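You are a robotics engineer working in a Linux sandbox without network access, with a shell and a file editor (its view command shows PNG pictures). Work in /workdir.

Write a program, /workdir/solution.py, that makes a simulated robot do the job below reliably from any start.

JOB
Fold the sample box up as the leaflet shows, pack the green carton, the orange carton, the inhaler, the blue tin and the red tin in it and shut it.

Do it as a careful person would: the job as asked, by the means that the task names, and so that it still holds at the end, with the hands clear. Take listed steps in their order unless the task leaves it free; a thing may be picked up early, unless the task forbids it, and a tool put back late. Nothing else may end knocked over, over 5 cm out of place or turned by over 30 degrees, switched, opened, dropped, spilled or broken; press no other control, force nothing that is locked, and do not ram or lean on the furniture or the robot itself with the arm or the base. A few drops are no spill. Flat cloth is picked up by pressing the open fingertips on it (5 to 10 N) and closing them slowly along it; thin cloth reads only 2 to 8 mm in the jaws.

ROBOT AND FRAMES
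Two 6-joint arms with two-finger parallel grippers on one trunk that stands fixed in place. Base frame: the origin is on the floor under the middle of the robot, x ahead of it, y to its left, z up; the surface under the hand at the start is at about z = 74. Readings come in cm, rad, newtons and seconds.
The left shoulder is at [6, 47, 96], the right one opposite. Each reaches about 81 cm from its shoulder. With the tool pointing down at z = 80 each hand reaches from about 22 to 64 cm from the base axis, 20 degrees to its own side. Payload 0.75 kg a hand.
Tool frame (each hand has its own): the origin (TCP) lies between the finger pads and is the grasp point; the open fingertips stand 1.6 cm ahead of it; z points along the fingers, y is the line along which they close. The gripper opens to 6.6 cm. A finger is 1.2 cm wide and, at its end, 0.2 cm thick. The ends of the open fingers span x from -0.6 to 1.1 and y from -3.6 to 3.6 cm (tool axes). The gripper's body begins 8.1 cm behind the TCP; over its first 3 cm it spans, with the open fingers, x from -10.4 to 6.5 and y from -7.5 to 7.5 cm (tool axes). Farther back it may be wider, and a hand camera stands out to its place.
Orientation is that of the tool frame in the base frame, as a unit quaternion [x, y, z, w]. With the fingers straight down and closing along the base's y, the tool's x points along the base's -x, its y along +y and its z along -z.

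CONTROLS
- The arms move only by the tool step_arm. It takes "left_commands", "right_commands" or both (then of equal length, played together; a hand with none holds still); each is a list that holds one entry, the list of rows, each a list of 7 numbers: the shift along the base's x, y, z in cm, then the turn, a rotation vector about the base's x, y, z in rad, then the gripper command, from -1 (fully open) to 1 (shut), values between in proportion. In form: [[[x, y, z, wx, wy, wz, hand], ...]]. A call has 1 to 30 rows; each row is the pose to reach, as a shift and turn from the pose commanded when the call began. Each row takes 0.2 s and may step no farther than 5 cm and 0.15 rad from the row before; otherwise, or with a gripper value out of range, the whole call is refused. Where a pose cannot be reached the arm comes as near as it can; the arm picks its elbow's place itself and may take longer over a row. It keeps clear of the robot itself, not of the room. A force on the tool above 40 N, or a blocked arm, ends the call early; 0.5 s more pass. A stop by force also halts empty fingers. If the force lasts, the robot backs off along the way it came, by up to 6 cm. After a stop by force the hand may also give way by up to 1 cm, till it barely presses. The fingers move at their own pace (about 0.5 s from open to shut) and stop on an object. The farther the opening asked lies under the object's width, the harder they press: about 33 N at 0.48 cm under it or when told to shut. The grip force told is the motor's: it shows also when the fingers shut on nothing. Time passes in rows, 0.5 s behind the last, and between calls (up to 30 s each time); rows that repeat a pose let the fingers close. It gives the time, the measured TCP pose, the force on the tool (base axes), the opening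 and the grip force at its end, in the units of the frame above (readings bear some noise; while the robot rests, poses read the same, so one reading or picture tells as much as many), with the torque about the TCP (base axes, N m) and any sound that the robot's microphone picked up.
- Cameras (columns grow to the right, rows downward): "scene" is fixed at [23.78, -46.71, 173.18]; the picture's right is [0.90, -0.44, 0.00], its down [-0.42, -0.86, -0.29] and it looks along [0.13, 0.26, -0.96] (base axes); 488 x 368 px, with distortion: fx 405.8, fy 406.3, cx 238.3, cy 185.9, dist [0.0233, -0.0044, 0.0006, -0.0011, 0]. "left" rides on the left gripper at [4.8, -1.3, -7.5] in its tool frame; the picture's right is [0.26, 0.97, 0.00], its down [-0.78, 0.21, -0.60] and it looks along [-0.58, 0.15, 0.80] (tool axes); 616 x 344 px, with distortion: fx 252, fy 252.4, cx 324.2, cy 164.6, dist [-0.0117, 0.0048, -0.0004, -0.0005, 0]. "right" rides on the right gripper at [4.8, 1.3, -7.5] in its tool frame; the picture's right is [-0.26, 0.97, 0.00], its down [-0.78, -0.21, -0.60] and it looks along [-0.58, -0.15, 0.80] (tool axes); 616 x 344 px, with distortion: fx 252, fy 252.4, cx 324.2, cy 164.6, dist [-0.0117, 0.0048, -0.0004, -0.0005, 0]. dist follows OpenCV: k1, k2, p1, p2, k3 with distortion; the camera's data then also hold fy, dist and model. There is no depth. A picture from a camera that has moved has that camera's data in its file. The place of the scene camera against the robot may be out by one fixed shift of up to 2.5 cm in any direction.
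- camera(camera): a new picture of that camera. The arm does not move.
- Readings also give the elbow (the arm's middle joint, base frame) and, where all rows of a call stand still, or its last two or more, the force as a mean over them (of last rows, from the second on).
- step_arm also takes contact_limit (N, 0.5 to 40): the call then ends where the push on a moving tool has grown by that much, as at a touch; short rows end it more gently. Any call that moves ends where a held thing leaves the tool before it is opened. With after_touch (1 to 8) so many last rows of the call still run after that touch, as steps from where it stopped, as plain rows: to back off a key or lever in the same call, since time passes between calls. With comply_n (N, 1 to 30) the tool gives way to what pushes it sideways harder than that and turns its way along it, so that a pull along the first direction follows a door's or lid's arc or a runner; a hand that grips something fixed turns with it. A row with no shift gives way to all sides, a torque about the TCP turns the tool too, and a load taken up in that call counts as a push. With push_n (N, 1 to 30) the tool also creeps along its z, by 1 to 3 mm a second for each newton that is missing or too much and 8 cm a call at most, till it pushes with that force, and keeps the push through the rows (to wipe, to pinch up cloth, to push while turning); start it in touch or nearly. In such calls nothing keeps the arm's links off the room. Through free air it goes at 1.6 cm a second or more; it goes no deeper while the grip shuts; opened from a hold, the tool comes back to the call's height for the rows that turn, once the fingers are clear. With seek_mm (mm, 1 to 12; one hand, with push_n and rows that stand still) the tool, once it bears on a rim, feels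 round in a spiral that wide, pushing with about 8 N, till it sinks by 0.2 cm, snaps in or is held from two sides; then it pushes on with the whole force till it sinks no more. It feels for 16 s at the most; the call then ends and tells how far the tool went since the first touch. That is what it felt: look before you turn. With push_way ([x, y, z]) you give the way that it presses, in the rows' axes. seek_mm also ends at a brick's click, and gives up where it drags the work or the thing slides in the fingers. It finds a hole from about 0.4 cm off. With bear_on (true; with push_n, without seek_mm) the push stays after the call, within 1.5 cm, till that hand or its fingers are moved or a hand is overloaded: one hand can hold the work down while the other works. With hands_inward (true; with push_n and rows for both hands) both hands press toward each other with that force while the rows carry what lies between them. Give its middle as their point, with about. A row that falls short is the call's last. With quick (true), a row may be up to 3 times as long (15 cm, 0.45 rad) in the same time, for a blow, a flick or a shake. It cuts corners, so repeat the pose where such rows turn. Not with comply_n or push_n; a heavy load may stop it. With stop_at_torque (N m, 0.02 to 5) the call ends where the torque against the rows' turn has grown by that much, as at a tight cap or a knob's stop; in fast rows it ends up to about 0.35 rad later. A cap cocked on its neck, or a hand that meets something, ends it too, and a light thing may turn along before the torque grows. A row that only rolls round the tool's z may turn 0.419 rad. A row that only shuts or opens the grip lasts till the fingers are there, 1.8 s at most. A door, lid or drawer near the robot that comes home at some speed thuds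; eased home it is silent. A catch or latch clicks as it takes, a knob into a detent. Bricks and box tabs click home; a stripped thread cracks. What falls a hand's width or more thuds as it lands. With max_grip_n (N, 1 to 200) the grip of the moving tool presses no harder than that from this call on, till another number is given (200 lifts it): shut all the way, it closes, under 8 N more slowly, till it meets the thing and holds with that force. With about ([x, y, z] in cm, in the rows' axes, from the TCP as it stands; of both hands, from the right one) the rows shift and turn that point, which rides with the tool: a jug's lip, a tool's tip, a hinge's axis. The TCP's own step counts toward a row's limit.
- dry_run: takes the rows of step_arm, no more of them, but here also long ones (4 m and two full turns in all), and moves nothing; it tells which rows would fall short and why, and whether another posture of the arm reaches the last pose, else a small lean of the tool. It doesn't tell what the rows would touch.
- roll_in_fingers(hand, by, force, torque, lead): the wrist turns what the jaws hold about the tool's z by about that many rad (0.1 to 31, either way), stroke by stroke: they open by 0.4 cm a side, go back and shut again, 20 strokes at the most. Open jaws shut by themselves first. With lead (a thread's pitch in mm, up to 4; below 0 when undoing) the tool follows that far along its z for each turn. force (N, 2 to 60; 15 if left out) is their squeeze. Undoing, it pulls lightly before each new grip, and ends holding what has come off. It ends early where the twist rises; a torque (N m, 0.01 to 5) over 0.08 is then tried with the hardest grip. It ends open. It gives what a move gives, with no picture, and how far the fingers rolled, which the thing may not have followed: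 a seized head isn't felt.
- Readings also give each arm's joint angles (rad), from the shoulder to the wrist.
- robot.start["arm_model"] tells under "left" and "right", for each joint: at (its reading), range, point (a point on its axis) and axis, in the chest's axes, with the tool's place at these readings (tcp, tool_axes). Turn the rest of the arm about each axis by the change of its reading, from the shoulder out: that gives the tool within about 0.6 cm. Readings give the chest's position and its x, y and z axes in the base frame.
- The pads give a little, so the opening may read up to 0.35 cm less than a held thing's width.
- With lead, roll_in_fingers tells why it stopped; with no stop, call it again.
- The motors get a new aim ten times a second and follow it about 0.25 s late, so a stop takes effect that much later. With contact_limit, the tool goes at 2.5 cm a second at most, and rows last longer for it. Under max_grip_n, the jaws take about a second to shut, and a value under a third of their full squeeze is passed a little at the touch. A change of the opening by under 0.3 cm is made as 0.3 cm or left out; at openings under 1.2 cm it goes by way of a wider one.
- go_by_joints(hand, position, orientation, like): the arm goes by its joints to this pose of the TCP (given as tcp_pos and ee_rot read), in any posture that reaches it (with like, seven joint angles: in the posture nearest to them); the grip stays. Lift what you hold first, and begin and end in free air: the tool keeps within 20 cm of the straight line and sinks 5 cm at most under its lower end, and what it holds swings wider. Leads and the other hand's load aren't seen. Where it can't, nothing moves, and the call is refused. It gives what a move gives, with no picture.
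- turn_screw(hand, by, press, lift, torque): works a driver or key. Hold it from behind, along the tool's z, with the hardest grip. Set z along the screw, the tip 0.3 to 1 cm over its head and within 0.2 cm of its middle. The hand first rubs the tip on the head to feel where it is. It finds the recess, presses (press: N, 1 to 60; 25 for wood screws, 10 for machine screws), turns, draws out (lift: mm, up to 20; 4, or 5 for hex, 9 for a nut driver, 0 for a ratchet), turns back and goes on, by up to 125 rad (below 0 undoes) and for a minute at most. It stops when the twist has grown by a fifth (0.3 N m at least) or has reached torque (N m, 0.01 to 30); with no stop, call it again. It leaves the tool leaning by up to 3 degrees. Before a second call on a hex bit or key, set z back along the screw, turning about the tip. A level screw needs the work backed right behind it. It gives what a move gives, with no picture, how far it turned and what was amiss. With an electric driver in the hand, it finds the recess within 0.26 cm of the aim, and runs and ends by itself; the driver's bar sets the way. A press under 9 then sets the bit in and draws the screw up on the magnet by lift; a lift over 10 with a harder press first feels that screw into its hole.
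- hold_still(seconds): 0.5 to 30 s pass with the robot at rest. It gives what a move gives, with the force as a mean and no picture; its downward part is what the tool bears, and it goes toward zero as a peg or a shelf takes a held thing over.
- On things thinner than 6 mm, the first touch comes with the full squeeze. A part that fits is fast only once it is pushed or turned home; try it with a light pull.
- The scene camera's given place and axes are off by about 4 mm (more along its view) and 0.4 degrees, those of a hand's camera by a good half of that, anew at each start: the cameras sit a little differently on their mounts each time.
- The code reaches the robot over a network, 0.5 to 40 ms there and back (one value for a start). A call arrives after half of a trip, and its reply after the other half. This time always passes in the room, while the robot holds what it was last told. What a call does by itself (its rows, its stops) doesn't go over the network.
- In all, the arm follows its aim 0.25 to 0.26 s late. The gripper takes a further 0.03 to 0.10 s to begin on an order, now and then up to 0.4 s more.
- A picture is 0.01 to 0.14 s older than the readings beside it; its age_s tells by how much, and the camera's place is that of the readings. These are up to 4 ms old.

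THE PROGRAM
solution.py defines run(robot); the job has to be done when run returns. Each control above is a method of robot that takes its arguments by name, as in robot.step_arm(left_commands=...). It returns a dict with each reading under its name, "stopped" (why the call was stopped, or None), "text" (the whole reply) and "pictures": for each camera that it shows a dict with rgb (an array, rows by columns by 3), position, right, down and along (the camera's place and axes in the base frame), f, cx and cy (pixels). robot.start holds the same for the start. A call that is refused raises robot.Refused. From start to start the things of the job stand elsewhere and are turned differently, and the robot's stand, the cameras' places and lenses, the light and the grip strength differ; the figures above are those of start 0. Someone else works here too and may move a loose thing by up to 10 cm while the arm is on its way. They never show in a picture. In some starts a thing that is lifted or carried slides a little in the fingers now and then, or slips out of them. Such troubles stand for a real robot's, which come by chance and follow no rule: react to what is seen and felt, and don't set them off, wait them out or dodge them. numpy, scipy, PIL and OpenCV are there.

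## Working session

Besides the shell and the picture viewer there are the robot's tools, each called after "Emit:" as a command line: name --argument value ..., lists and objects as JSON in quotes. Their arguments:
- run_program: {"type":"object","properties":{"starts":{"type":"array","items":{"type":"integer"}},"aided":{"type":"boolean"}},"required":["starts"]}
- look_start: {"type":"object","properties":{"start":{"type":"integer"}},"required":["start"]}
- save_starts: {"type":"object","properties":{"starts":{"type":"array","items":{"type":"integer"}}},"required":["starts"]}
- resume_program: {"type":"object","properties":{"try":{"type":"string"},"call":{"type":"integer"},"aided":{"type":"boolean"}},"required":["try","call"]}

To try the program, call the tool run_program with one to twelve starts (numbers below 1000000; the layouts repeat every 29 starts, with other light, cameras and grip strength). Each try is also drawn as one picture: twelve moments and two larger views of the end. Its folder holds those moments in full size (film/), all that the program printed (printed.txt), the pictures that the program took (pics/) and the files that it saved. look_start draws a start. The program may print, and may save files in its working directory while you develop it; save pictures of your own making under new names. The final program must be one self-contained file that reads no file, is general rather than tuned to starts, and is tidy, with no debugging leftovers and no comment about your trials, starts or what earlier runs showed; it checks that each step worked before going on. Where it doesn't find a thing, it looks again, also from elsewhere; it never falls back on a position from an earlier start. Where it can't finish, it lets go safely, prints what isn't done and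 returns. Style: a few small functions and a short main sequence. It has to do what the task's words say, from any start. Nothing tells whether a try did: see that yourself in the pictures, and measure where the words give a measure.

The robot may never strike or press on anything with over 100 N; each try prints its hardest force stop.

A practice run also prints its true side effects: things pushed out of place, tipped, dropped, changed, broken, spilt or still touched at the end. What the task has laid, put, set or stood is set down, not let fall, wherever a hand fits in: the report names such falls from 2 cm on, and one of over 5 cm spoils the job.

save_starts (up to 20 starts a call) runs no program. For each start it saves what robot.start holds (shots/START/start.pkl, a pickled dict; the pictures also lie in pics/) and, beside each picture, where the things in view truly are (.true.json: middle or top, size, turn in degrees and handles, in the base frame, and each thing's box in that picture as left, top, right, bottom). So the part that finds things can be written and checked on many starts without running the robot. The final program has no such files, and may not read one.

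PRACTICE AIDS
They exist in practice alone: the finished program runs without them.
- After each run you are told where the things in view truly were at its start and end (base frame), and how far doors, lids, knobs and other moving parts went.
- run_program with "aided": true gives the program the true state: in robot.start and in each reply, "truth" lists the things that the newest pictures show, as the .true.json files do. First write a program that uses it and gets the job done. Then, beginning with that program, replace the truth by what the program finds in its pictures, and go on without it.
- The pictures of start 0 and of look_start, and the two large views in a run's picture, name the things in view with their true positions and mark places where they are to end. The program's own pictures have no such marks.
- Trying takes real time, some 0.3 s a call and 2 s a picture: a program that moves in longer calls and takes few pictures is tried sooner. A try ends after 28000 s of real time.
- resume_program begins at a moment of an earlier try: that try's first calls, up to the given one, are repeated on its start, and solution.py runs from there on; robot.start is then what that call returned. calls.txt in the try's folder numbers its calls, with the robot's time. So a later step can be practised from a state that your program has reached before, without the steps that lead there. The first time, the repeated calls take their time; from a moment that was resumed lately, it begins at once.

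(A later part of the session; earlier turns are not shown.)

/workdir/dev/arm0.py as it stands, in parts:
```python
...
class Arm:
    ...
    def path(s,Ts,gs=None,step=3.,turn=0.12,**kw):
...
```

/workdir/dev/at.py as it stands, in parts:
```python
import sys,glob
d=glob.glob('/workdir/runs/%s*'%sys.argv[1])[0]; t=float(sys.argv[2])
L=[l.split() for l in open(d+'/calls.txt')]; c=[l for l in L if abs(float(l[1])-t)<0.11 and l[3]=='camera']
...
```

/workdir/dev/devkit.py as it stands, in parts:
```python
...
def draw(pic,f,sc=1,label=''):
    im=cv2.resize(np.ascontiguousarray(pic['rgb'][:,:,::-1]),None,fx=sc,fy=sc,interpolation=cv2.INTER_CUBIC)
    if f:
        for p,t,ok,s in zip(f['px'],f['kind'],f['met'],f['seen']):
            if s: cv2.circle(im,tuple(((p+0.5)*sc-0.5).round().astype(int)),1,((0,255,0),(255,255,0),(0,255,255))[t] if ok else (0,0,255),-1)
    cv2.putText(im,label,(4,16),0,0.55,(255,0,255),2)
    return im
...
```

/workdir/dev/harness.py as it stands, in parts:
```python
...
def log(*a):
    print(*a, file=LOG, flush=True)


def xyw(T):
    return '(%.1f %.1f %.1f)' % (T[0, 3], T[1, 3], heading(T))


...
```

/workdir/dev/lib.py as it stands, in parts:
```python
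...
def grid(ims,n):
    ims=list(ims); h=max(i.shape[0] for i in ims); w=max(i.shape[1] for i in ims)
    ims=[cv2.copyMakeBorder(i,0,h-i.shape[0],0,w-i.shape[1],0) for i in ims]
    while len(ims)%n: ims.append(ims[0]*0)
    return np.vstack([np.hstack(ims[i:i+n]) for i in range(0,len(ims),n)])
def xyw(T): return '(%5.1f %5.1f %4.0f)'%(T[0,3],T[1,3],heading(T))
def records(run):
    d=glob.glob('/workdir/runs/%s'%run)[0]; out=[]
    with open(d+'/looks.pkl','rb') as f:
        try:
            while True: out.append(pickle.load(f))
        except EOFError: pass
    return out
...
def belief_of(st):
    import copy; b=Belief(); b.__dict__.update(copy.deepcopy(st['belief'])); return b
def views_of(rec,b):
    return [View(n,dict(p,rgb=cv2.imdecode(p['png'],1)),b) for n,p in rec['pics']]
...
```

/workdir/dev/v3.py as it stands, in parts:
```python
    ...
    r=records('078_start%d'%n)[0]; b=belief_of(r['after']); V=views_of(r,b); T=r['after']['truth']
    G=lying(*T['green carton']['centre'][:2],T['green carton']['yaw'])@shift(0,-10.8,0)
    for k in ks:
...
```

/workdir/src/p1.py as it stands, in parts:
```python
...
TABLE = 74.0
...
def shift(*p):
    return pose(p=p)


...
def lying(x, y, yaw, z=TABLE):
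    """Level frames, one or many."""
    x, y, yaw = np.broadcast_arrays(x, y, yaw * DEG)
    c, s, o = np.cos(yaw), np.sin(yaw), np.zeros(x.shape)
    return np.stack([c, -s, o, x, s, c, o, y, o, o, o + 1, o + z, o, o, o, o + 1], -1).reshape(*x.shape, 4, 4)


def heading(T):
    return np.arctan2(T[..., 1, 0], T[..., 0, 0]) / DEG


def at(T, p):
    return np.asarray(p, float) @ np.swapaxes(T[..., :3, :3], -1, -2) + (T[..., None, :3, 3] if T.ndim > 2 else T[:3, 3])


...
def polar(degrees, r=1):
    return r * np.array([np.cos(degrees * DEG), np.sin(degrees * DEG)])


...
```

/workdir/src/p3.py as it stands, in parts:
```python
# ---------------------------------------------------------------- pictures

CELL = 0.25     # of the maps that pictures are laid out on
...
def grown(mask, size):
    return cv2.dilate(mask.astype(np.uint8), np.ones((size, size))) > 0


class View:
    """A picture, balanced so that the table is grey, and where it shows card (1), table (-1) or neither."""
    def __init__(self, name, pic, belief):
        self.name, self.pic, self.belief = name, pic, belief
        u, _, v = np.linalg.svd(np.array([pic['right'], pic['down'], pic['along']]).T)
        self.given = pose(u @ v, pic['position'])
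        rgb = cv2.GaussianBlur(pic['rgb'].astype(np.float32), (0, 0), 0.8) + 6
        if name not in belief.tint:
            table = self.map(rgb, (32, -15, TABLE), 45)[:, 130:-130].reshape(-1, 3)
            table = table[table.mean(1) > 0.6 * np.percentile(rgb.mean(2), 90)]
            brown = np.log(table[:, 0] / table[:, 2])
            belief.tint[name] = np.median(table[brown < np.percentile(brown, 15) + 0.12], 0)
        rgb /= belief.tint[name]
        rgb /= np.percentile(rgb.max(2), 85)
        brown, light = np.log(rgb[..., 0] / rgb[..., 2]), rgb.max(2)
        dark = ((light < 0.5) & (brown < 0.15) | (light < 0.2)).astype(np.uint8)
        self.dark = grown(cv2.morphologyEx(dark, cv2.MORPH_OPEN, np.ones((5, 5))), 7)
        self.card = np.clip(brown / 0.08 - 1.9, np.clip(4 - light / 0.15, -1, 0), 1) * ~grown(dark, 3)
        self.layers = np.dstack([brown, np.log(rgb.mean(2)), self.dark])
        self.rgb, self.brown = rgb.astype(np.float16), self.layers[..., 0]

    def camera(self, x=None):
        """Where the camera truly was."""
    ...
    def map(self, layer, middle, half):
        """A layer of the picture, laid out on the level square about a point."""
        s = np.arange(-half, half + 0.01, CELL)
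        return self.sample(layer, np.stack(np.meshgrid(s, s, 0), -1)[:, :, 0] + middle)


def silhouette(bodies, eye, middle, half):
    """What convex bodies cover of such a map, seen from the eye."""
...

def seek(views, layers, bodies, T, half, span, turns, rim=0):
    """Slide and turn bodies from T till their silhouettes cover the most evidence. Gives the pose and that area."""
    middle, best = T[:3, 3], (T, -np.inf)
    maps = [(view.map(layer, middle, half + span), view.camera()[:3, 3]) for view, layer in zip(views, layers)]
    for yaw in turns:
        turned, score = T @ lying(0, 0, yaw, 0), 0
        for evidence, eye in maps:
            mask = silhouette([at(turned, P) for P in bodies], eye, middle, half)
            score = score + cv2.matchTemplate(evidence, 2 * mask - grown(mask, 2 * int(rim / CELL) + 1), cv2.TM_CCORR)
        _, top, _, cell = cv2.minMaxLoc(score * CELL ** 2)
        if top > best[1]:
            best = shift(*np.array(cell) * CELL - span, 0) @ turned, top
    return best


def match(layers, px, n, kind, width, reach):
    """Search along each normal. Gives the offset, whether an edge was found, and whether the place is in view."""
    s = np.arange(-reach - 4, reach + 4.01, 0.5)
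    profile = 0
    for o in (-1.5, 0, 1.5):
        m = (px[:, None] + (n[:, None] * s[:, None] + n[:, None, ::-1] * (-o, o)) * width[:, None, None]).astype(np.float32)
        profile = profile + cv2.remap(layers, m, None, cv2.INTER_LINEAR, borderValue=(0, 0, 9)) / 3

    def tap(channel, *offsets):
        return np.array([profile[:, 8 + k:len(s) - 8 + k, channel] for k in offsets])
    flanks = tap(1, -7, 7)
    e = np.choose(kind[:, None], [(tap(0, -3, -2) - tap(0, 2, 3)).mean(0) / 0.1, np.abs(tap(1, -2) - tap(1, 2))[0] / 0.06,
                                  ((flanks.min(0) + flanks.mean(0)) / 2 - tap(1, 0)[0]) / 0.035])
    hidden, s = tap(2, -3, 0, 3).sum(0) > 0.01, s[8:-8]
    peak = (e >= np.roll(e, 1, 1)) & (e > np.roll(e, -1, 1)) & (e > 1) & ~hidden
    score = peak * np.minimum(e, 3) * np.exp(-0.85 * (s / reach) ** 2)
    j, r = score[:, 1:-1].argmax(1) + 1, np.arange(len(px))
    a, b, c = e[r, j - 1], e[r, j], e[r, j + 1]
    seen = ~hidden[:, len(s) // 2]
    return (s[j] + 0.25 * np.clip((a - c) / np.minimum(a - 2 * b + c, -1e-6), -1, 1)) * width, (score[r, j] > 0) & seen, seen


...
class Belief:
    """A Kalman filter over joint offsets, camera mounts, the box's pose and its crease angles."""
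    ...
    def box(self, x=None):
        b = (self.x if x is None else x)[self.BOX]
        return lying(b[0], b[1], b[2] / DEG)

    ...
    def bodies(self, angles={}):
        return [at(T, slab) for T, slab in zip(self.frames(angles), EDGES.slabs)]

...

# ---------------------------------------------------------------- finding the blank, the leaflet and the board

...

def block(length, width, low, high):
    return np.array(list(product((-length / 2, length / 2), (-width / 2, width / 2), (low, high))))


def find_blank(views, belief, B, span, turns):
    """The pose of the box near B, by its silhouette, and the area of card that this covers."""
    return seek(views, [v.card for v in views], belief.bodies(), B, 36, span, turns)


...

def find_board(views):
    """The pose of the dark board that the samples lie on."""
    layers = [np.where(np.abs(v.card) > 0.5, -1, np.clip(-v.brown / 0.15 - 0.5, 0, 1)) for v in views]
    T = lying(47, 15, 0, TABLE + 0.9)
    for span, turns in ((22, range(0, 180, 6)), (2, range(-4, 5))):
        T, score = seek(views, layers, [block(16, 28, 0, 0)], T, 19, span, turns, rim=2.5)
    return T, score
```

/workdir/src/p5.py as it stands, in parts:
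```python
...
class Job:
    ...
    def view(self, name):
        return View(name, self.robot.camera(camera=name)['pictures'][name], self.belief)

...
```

View /workdir/a.png

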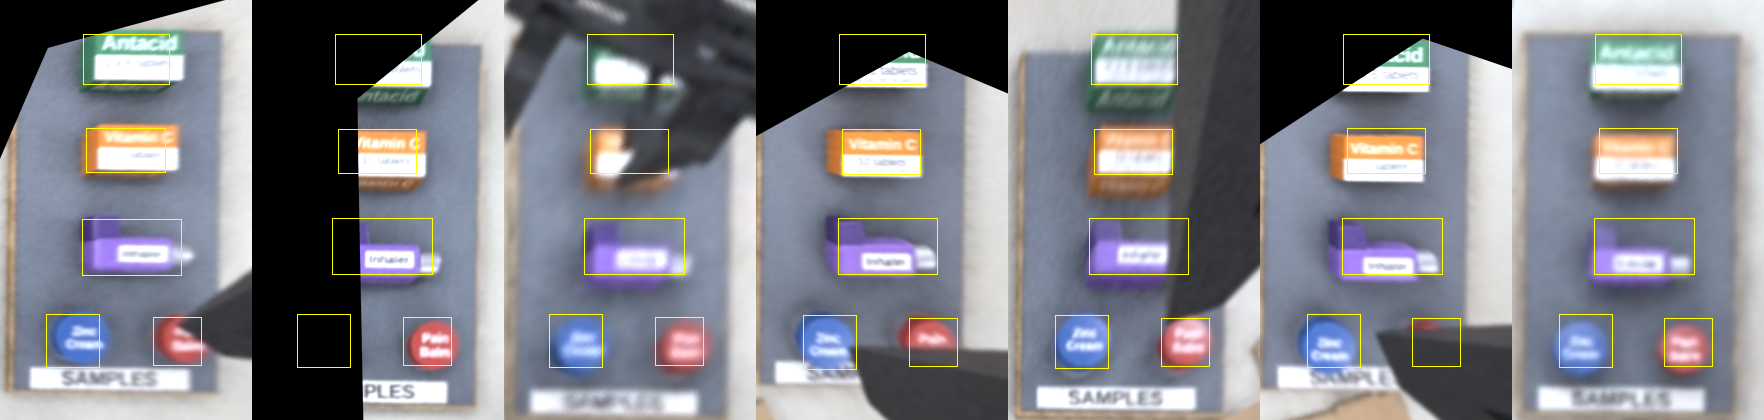

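```bash
cd /workdir; cat > dev/v4.py <<'E'
import sys; sys.path.insert(0,'/workdir/dev')
from lib import *
im=np.full((800,800,3),255,np.uint8); im2=im.copy()
for n in range(0,40):
    s=pickle.load(open(f'shots/{n}/start.pkl','rb')); b=Belief()
    for c in ('scene','left','right'):
        v=View(c,s['pictures'][c],b); rgb=v.rgb.astype(np.float32)
        for t in json.load(open(f'shots/{n}/pics/000_{c}.true.json'))['things']:
            if 'box' in t and (t['name'].split()[-1] in('carton','tin','inhaler') ):
                l,tp,r,bt=t['box']; P=rgb[max(0,tp):bt,max(0,l):r].reshape(-1,3); P=P[np.random.permutation(len(P))[:150]]
                L=np.log(P); a=L[:,0]-L[:,2]; g=L[:,1]-(L[:,0]+L[:,2])/2
                for p,x,y in zip(P,a,g): cv2.circle(im if c=='scene' else im2,(int(400+x*200),int(400-y*200)),1,tuple(float(k) for k in np.clip(p[::-1]*220,0,255)),-1)
for I in (im,im2):
    for k in range(0,800,100): cv2.line(I,(k,0),(k,800),(200,200,200)); cv2.line(I,(0,k),(800,k),(200,200,200))
cv2.imwrite('a.png',np.hstack([im[200:700],im2[200:700]]))
E
python dev/v4.py
```

```text
(no output)
```

View /workdir/a.png

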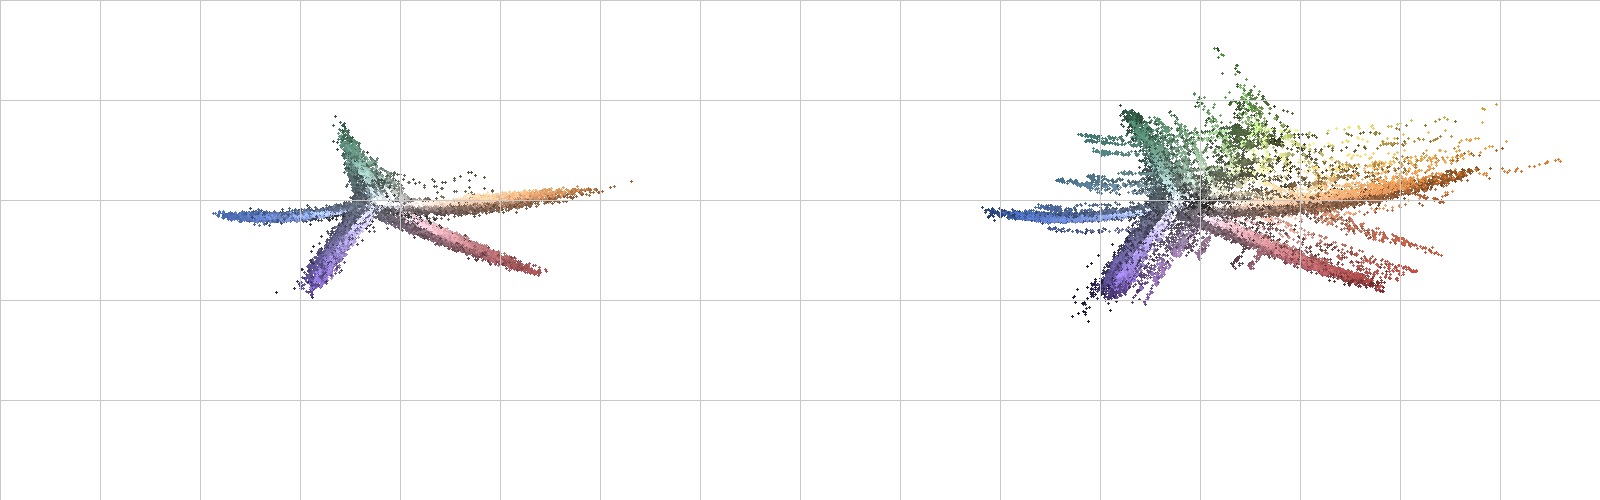

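```bash
cd /workdir; cat > dev/ed.py <<'E'
def sub(f,a,b,n=1):
    f='/workdir/'+f; s=open(f).read(); assert a in s,(f,a[:60]); assert n==0 or s.count(a)==n,(f,a[:60],s.count(a)); open(f,'w').write(s.replace(a,b))
def cut(f,a,z,b):
    """replace from the start of a up to (not including) z"""
    f='/workdir/'+f; s=open(f).read(); i=s.index(a); j=s.index(z,i+1) if z else len(s); open(f,'w').write(s[:i]+b+s[j:])
E
python - <<'E'
import sys; sys.path.insert(0,'dev')
from ed import *
cut('src/p3.py','def seek(','def match(','''def seek(views, layers, paint, T, half, span, turns):
    """Slide and turn a template from T till it covers the most evidence. Gives the pose and that area."""
    middle, best = T[:3, 3], (T, -np.inf)
    maps = [(view.map(layer, middle, half + span), view.camera()[:3, 3]) for view, layer in zip(views, layers)]
    for yaw in turns:
        turned, score = T @ lying(0, 0, yaw, 0), 0
        for evidence, eye in maps:
            template = paint(lambda *bodies: silhouette([at(turned, P) for P in bodies], eye, middle, half))
            score = score + cv2.matchTemplate(evidence, template, cv2.TM_CCORR)
        _, top, _, cell = cv2.minMaxLoc(score * CELL ** 2)
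        if top > best[1]:
            best = shift(*np.array(cell) * CELL - span, 0) @ turned, top
    return best


''')
sub('src/p3.py','''    return seek(views, [v.card for v in views], belief.bodies(), B, 36, span, turns)''','''    bodies = belief.bodies()
    return seek(views, [v.card for v in views], lambda draw: draw(*bodies), B, 36, span, turns)''')
sub('src/p3.py','''        self.rgb, self.brown = rgb.astype(np.float16), self.layers[..., 0]
''','''        self.brown, self.light, self.green = self.layers[..., 0], light, np.log(rgb[..., 1] / rgb[..., 2]) - brown / 2
''')
sub('src/p3.py','finding the blank, the leaflet and the board','finding things')
cut('src/p3.py','def block(','def find_blank','''def block(x, y, z):
    return np.array(list(product(x, y, z)), float)


def disc(radius, z):
    return np.array([(*polar(angle, radius), height) for angle in range(0, 360, 20) for height in z])


BOARD = block((-8, 8), (-14, 14), (-0.9, 0))


''')
cut('src/p3.py','def find_board(','# ------------','''def find_board(views):
    """The pose of the top of the blue-grey board that the samples lie on."""
    def paint(draw):
        return 2 * draw(BOARD) - grown(draw(BOARD), 13)
    layers = [np.clip(-v.brown / 0.05 - 2.4, -1, 1) * np.clip(v.light / 0.1 - 3, 0, 1) * (v.brown < 0.45) * (v.green > -0.08)
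              * ((v.light < 0.8) | (v.brown > -0.06)) for v in views]
    T = lying(47, 15, 0, TABLE + 0.9)
    for span, turns in ((22, range(0, 180, 6)), (2, range(-5, 6))):
        T, area = seek(views, layers, paint, T, 19, span, turns)
    return T, area


def find_edge(views):
    """How far ahead the table begins."""
    light = np.max([view.map(view.light, (30, -15, TABLE), 20) for view in views if view.name == 'scene'], 0)
    return 10 + CELL * np.argmax(np.percentile(light, 60, axis=0) > 0.6)


class Sample:
    """A thing to pack: its hue, its parts and white label, where and how wide it is gripped, and its place in the box."""

    def __init__(self, name, hue, parts, label, grip, width, slot):
        self.name, self.hue, self.parts, self.label = name, np.array(hue), parts, label
        self.grip, self.width, self.slot, self.round = grip, width, slot, not label
        self.points = np.vstack(parts + label)

    def layers(self, view):
        """Where a picture shows this thing's colour, and where it shows white."""
        along, across = np.tensordot([self.hue, self.hue[::-1] * (-1, 1)], [view.brown + 0.15, view.green], 1)
        colour = np.minimum(along / norm(self.hue) ** 2 - 0.42, 0.04 + 0.2 * (along - 5 * np.abs(across)) / norm(self.hue)) / 0.1
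        colour = np.clip(colour, np.clip(2.5 - view.light / 0.12, -1, 0), 1)
        white = np.clip(view.light / 0.1 - 8, -1, 1) * np.clip(view.light / 0.12 - 2.5, 0, 1)
        return np.dstack([colour, np.where(np.hypot(view.brown + 0.12, view.green) < 0.2, white, -1)])

    def paint(self, draw):
        body, label = draw(*self.parts), draw(*self.label)
        return np.dstack([np.maximum(body - label, 0), 0.4 * label])

    def find(self, views, T, span, floor):
        """Its pose within `span` of T, resting at the height that `floor` gives there; None if it is not seen."""
        layers = [self.layers(view) for view in views]
        for span, turns in ((span, range(0, 360, 15)), (1.5, range(-12, 13, 2))):
            T = lying(*T[:2, 3], heading(T), floor(T[:3, 3]))
            T, area = seek(views, layers, self.paint, T, 8, span, [0] if self.round else turns)
        self.area = area
        return T if area > 3 else None


SAMPLES = (
    Sample('green carton', (-0.15, 0.38), [block((-3.1, 3.1), (-1.8, 1.8), (0, 1.8))], [block((-3.1, 3.1), (-1.7, 0.2), [1.8])],
           (0, 0), 3.6, (4.7, 1.5)),
    Sample('orange carton', (1.6, 0.1), [block((-2.8, 2.8), (-1.6, 1.6), (0, 1.8))], [block((-2.8, 2.8), (-1.5, 0.1), [1.8])],
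           (0, 0), 3.2, (0.2, 1.5)),
    Sample('inhaler', (-0.28, -0.42), [block((-3.55, 2), (-2, 0.4), (0, 1.9)), block((-3.55, -1.7), (0, 2), (0.2, 1.7))],
           [block((-1.3, 1.7), (-1.4, -0.2), [1.9]), block((2.1, 3.55), (-1.5, -0.1), [1.3])], (0, -0.8), 2.4, (-4.6, 1.3)),
    Sample('blue tin', (-0.75, -0.08), [disc(1.9, (0, 1.8))], [], (0, 0), 3.8, (2.6, -4)),
    Sample('red tin', (0.9, -0.38), [disc(1.7, (0, 1.8))], [], (0, 0), 3.4, (-2.4, -4.3)))


''')
E
cat > dev/c7.py <<'E'
import sys; sys.path.insert(0,'/workdir/dev')
from lib import *
ims=[]
for d in sorted(glob.glob('/workdir/runs/%s*'%sys.argv[1])):
    r=records(d.split('/')[-1])[0]; b=belief_of(r['after']); V=views_of(r,b); T=r['after']['truth']
    tr=lambda n:lying(*T[n]['centre'][:2],T[n]['yaw'])
    G=tr('green carton')@shift(0,-10.8,0); t0=time.time()
    D,a=find_board(V); s='%s board %s %.0f edge %.1f'%(d[-7:],xyw(inv(G)@D),a,find_edge(V)); t1=time.time()
    W=[v for v in V if v.name=='scene']+[V[19]]
    for sm in SAMPLES:
        P=sm.find(W,D,20,lambda p:74.9)
        s+=' | %s %.0f'%('None' if P is None else xyw(inv(tr(sm.name))@P).replace('  ',' '),sm.area)
    print(s,'%.1f %.1f'%(t1-t0,time.time()-t1))
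    v=V[0]; L=np.clip(-v.brown / 0.05 - 2.4, -1, 1) * np.clip(v.light / 0.1 - 3, 0, 1) * (v.brown < 0.45) * (v.green > -0.08)* ((v.light < 0.8) | (v.brown > -0.06))
    ims.append((127+127*v.map(L,(40,10,74.9),30)).astype(np.uint8))
    v=V[19]; L=np.clip(-v.brown / 0.05 - 2.4, -1, 1) * np.clip(v.light / 0.1 - 3, 0, 1) * (v.brown < 0.45) * (v.green > -0.08)* ((v.light < 0.8) | (v.brown > -0.06))
    ims.append((127+127*v.map(L,(40,10,74.9),30)).astype(np.uint8))
cv2.imwrite('a.png',grid(ims,8))
E
python dev/c7.py 078
```

```text
Traceback (most recent call last):
  File "<stdin>", line 37, in <module>
  File "/workdir/dev/ed.py", line 5, in cut
    f='/workdir/'+f; s=open(f).read(); i=s.index(a); j=s.index(z,i+1) if z else len(s); open(f,'w').write(s[:i]+b+s[j:])
                                                       ~~~~~~~^^^^^^^
ValueError: substring not found
Traceback (most recent call last):
  File "/workdir/dev/c7.py", line 8, in <module>
    D,a=find_board(V); s='%s board %s %.0f edge %.1f'%(d[-7:],xyw(inv(G)@D),a,find_edge(V)); t1=time.time()
        ~~~~~~~~~~^^^
  File "/workdir/src/p3.py", line 253, in find_board
    T, score = seek(views, layers, [block(16, 28, 0, 0)], T, 19, span, turns, rim=2.5)
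                                    ~~~~~^^^^^^^^^^^^^^
TypeError: block() takes 3 positional arguments but 4 were given
```

View /workdir/a.png

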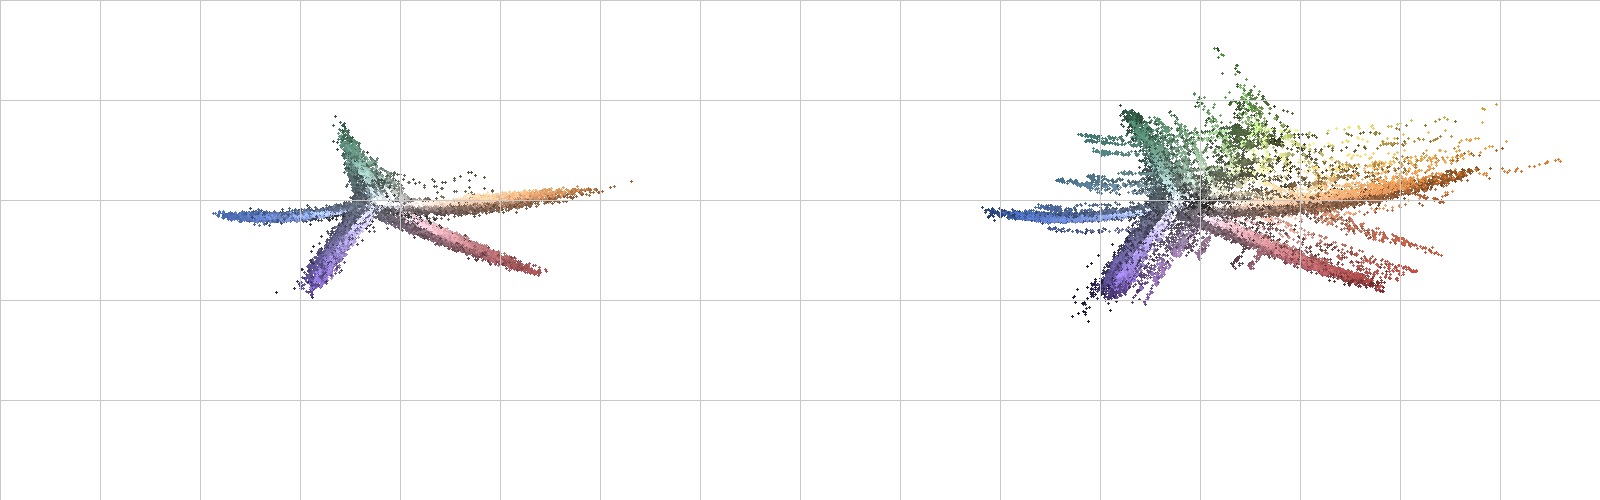

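```bash
cd /workdir; python - <<'E'
import sys; sys.path.insert(0,'dev')
from ed import *
cut('src/p3.py','def find_board(',None,'''def find_board(views):
    """The pose of the top of the blue-grey board that the samples lie on."""
    def paint(draw):
        return 2 * draw(BOARD) - grown(draw(BOARD), 13)
    layers = [np.clip(-v.brown / 0.05 - 2.4, -1, 1) * np.clip(v.light / 0.1 - 3, 0, 1) * (v.brown < 0.45) * (v.green > -0.08)
              * ((v.light < 0.8) | (v.brown > -0.06)) for v in views]
    T = lying(47, 15, 0, TABLE + 0.9)
    for span, turns in ((22, range(0, 180, 6)), (2, range(-5, 6))):
        T, area = seek(views, layers, paint, T, 19, span, turns)
    return T, area


def find_edge(views):
    """How far ahead the table begins."""
    light = np.max([view.map(view.light, (30, -15, TABLE), 20) for view in views if view.name == 'scene'], 0)
    return 10 + CELL * np.argmax(np.percentile(light, 60, axis=0) > 0.6)


class Sample:
    """A thing to pack: its hue, its parts and white label, where and how wide it is gripped, and its place in the box."""

    def __init__(self, name, hue, parts, label, grip, width, slot):
        self.name, self.hue, self.parts, self.label = name, np.array(hue), parts, label
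        self.grip, self.width, self.slot, self.round = grip, width, slot, not label
        self.points = np.vstack(parts + label)

    def layers(self, view):
        """Where a picture shows this thing's colour, and where it shows white."""
        along, across = np.tensordot([self.hue, self.hue[::-1] * (-1, 1)], [view.brown + 0.15, view.green], 1)
        colour = np.minimum(along / norm(self.hue) ** 2 - 0.42, 0.04 + 0.2 * (along - 5 * np.abs(across)) / norm(self.hue)) / 0.1
        colour = np.clip(colour, np.clip(2.5 - view.light / 0.12, -1, 0), 1)
        white = np.clip(view.light / 0.1 - 8, -1, 1) * np.clip(view.light / 0.12 - 2.5, 0, 1)
        return np.dstack([colour, np.where(np.hypot(view.brown + 0.12, view.green) < 0.2, white, -1)])

    def paint(self, draw):
        body, label = draw(*self.parts), draw(*self.label)
        return np.dstack([np.maximum(body - label, 0), 0.4 * label])

    def find(self, views, T, span, floor):
        """Its pose within `span` of T, resting at the height that `floor` gives there; None if it is not seen."""
        layers = [self.layers(view) for view in views]
        for span, turns in ((span, range(0, 360, 15)), (1.5, range(-12, 13, 2))):
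            T = lying(*T[:2, 3], heading(T), floor(T[:3, 3]))
            T, area = seek(views, layers, self.paint, T, 8, span, [0] if self.round else turns)
        self.area = area
        return T if area > 3 else None


SAMPLES = (
    Sample('green carton', (-0.15, 0.38), [block((-3.1, 3.1), (-1.8, 1.8), (0, 1.8))], [block((-3.1, 3.1), (-1.7, 0.2), [1.8])],
           (0, 0), 3.6, (4.7, 1.5)),
    Sample('orange carton', (1.6, 0.1), [block((-2.8, 2.8), (-1.6, 1.6), (0, 1.8))], [block((-2.8, 2.8), (-1.5, 0.1), [1.8])],
           (0, 0), 3.2, (0.2, 1.5)),
    Sample('inhaler', (-0.28, -0.42), [block((-3.55, 2), (-2, 0.4), (0, 1.9)), block((-3.55, -1.7), (0, 2), (0.2, 1.7))],
           [block((-1.3, 1.7), (-1.4, -0.2), [1.9]), block((2.1, 3.55), (-1.5, -0.1), [1.3])], (0, -0.8), 2.4, (-4.6, 1.3)),
    Sample('blue tin', (-0.75, -0.08), [disc(1.9, (0, 1.8))], [], (0, 0), 3.8, (2.6, -4)),
    Sample('red tin', (0.9, -0.38), [disc(1.7, (0, 1.8))], [], (0, 0), 3.4, (-2.4, -4.3)))


''')
E
python dev/c7.py 078
```

```text
_start0 board ( -0.9  -0.4 -179) 3146 edge 20.8 | ( -0.5  0.2  5) 12 | ( -0.6  0.1  1) 23 | ( -0.8  0.0  -1) 38 | None -19 | None 0 1.7 1.9
start14 board ( -0.1   1.1  179) 2426 edge 22.8 | None -12 | None -19 | ( 0.7 -0.1  -3) 69 | ( 0.6  0.0 179) 30 | ( 0.6 -0.1 179) 26 1.4 1.8
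start19 board (  0.1   1.0  175) 2513 edge 20.0 | ( 0.1 -0.2  3) 20 | ( 0.0 -0.4  3) 22 | ( -0.1 -0.1  1) 56 | ( -0.1 -0.0 175) 33 | ( 0.0 -0.3 175) 27 1.6 1.8
_start2 board ( -1.1  -0.3 -179) 2368 edge 21.0 | ( -1.0  0.4  5) 12 | ( -0.9  0.0  -1) 10 | ( -1.0 -0.0  1) 33 | None -23 | None -6 1.4 1.9
start24 board ( -0.3  -0.5   -0) 2872 edge 24.5 | ( 0.3  0.5  -4) 5 | ( 0.3  0.1  -0) 8 | ( 0.2  0.0  2) 30 | ( -0.0  0.3  -0) 23 | ( 0.2  0.3  -0) 11 1.4 1.8
start25 board ( -0.4   0.8  178) 3851 edge 24.8 | None -6 | ( 0.4  0.2  2) 6 | ( 0.3  0.2  -0) 70 | ( 0.3  0.4 178) 39 | ( 0.1  0.4 178) 25 1.6 1.7
start26 board ( -0.2   0.4  176) 3625 edge 19.8 | ( -0.1 -0.5  -2) 8 | None -2 | ( -0.2 -0.5  -0) 63 | ( -0.2 -0.5 176) 26 | ( -0.2 -0.5 176) 17 1.5 1.8
_start6 board (  0.5   1.4 -179) 2984 edge 19.2 | None -33 | None -34 | ( 0.9  0.4  -1) 55 | None -3 | ( 0.9  0.4 -179) 5 1.4 1.7
```

View /workdir/a.png

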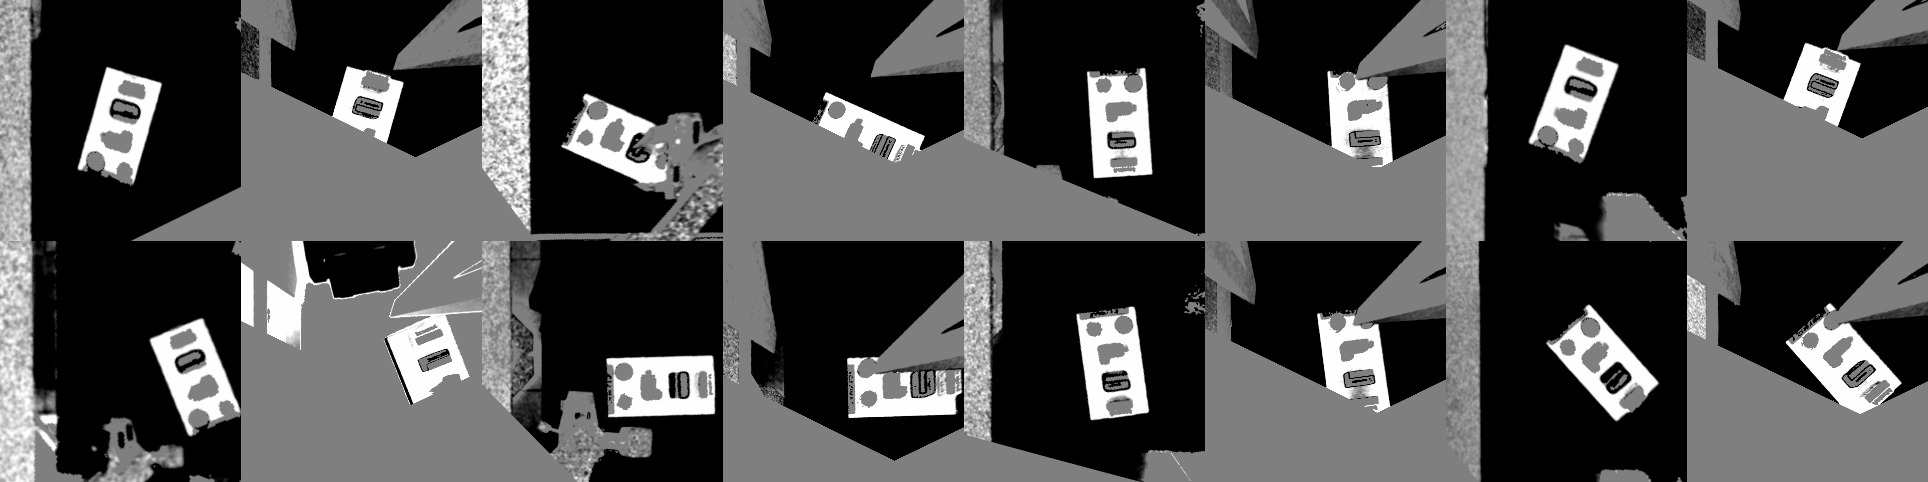

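```bash
cd /workdir; python - <<'E'
import sys; sys.path.insert(0,'dev')
from lib import *
for n in (0,2,6,14,19,24,25,26):
    r=records('078_start%d'%n)[0]; b=belief_of(r['after']); V=views_of(r,b); s=''
    for v in (V[0],V[2],V[5],V[12],V[15]):
        rgb=(cv2.GaussianBlur(v.pic['rgb'].astype(np.float32),(0,0),0.8)+6)/b.tint[v.name]
        P=v.map(rgb,b.box()[:3,3],5).reshape(-1,3); P=P[P.mean(1)>0.75*np.percentile(P.mean(1),90)]; m=np.median(P,0); s+=' %s'%np.round(m/m[1],3)
    print(n,s)
E
```

```text
0  [1.15 1.   0.83] [1.15 1.   0.83] [1.15 1.   0.83] [1.16 1.   0.84] [1.15 1.   0.84]
2  [1.15 1.   0.82] [1.16 1.   0.81] [1.16 1.   0.81] [1.15 1.   0.84] [1.15 1.   0.83]
6  [1.15 1.   0.84] [1.15 1.   0.84] [1.15 1.   0.84] [1.15 1.   0.85] [1.16 1.   0.85]
14  [1.14 1.   0.85] [1.14 1.   0.85] [1.14 1.   0.85] [1.13 1.   0.85] [1.13 1.   0.85]
19  [1.13 1.   0.84] [1.14 1.   0.82] [1.14 1.   0.82] [1.15 1.   0.83] [1.14 1.   0.83]
24  [1.16 1.   0.84] [1.15 1.   0.84] [1.15 1.   0.84] [1. 1. 1.] [1.01 1.   1.  ]
25  [1.15 1.   0.85] [1.15 1.   0.85] [1.15 1.   0.85] [1.16 1.   0.85] [1.16 1.   0.84]
26  [1.14 1.   0.84] [1.15 1.   0.84] [1.15 1.   0.84] [1.16 1.   0.84] [1.15 1.   0.84]
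```

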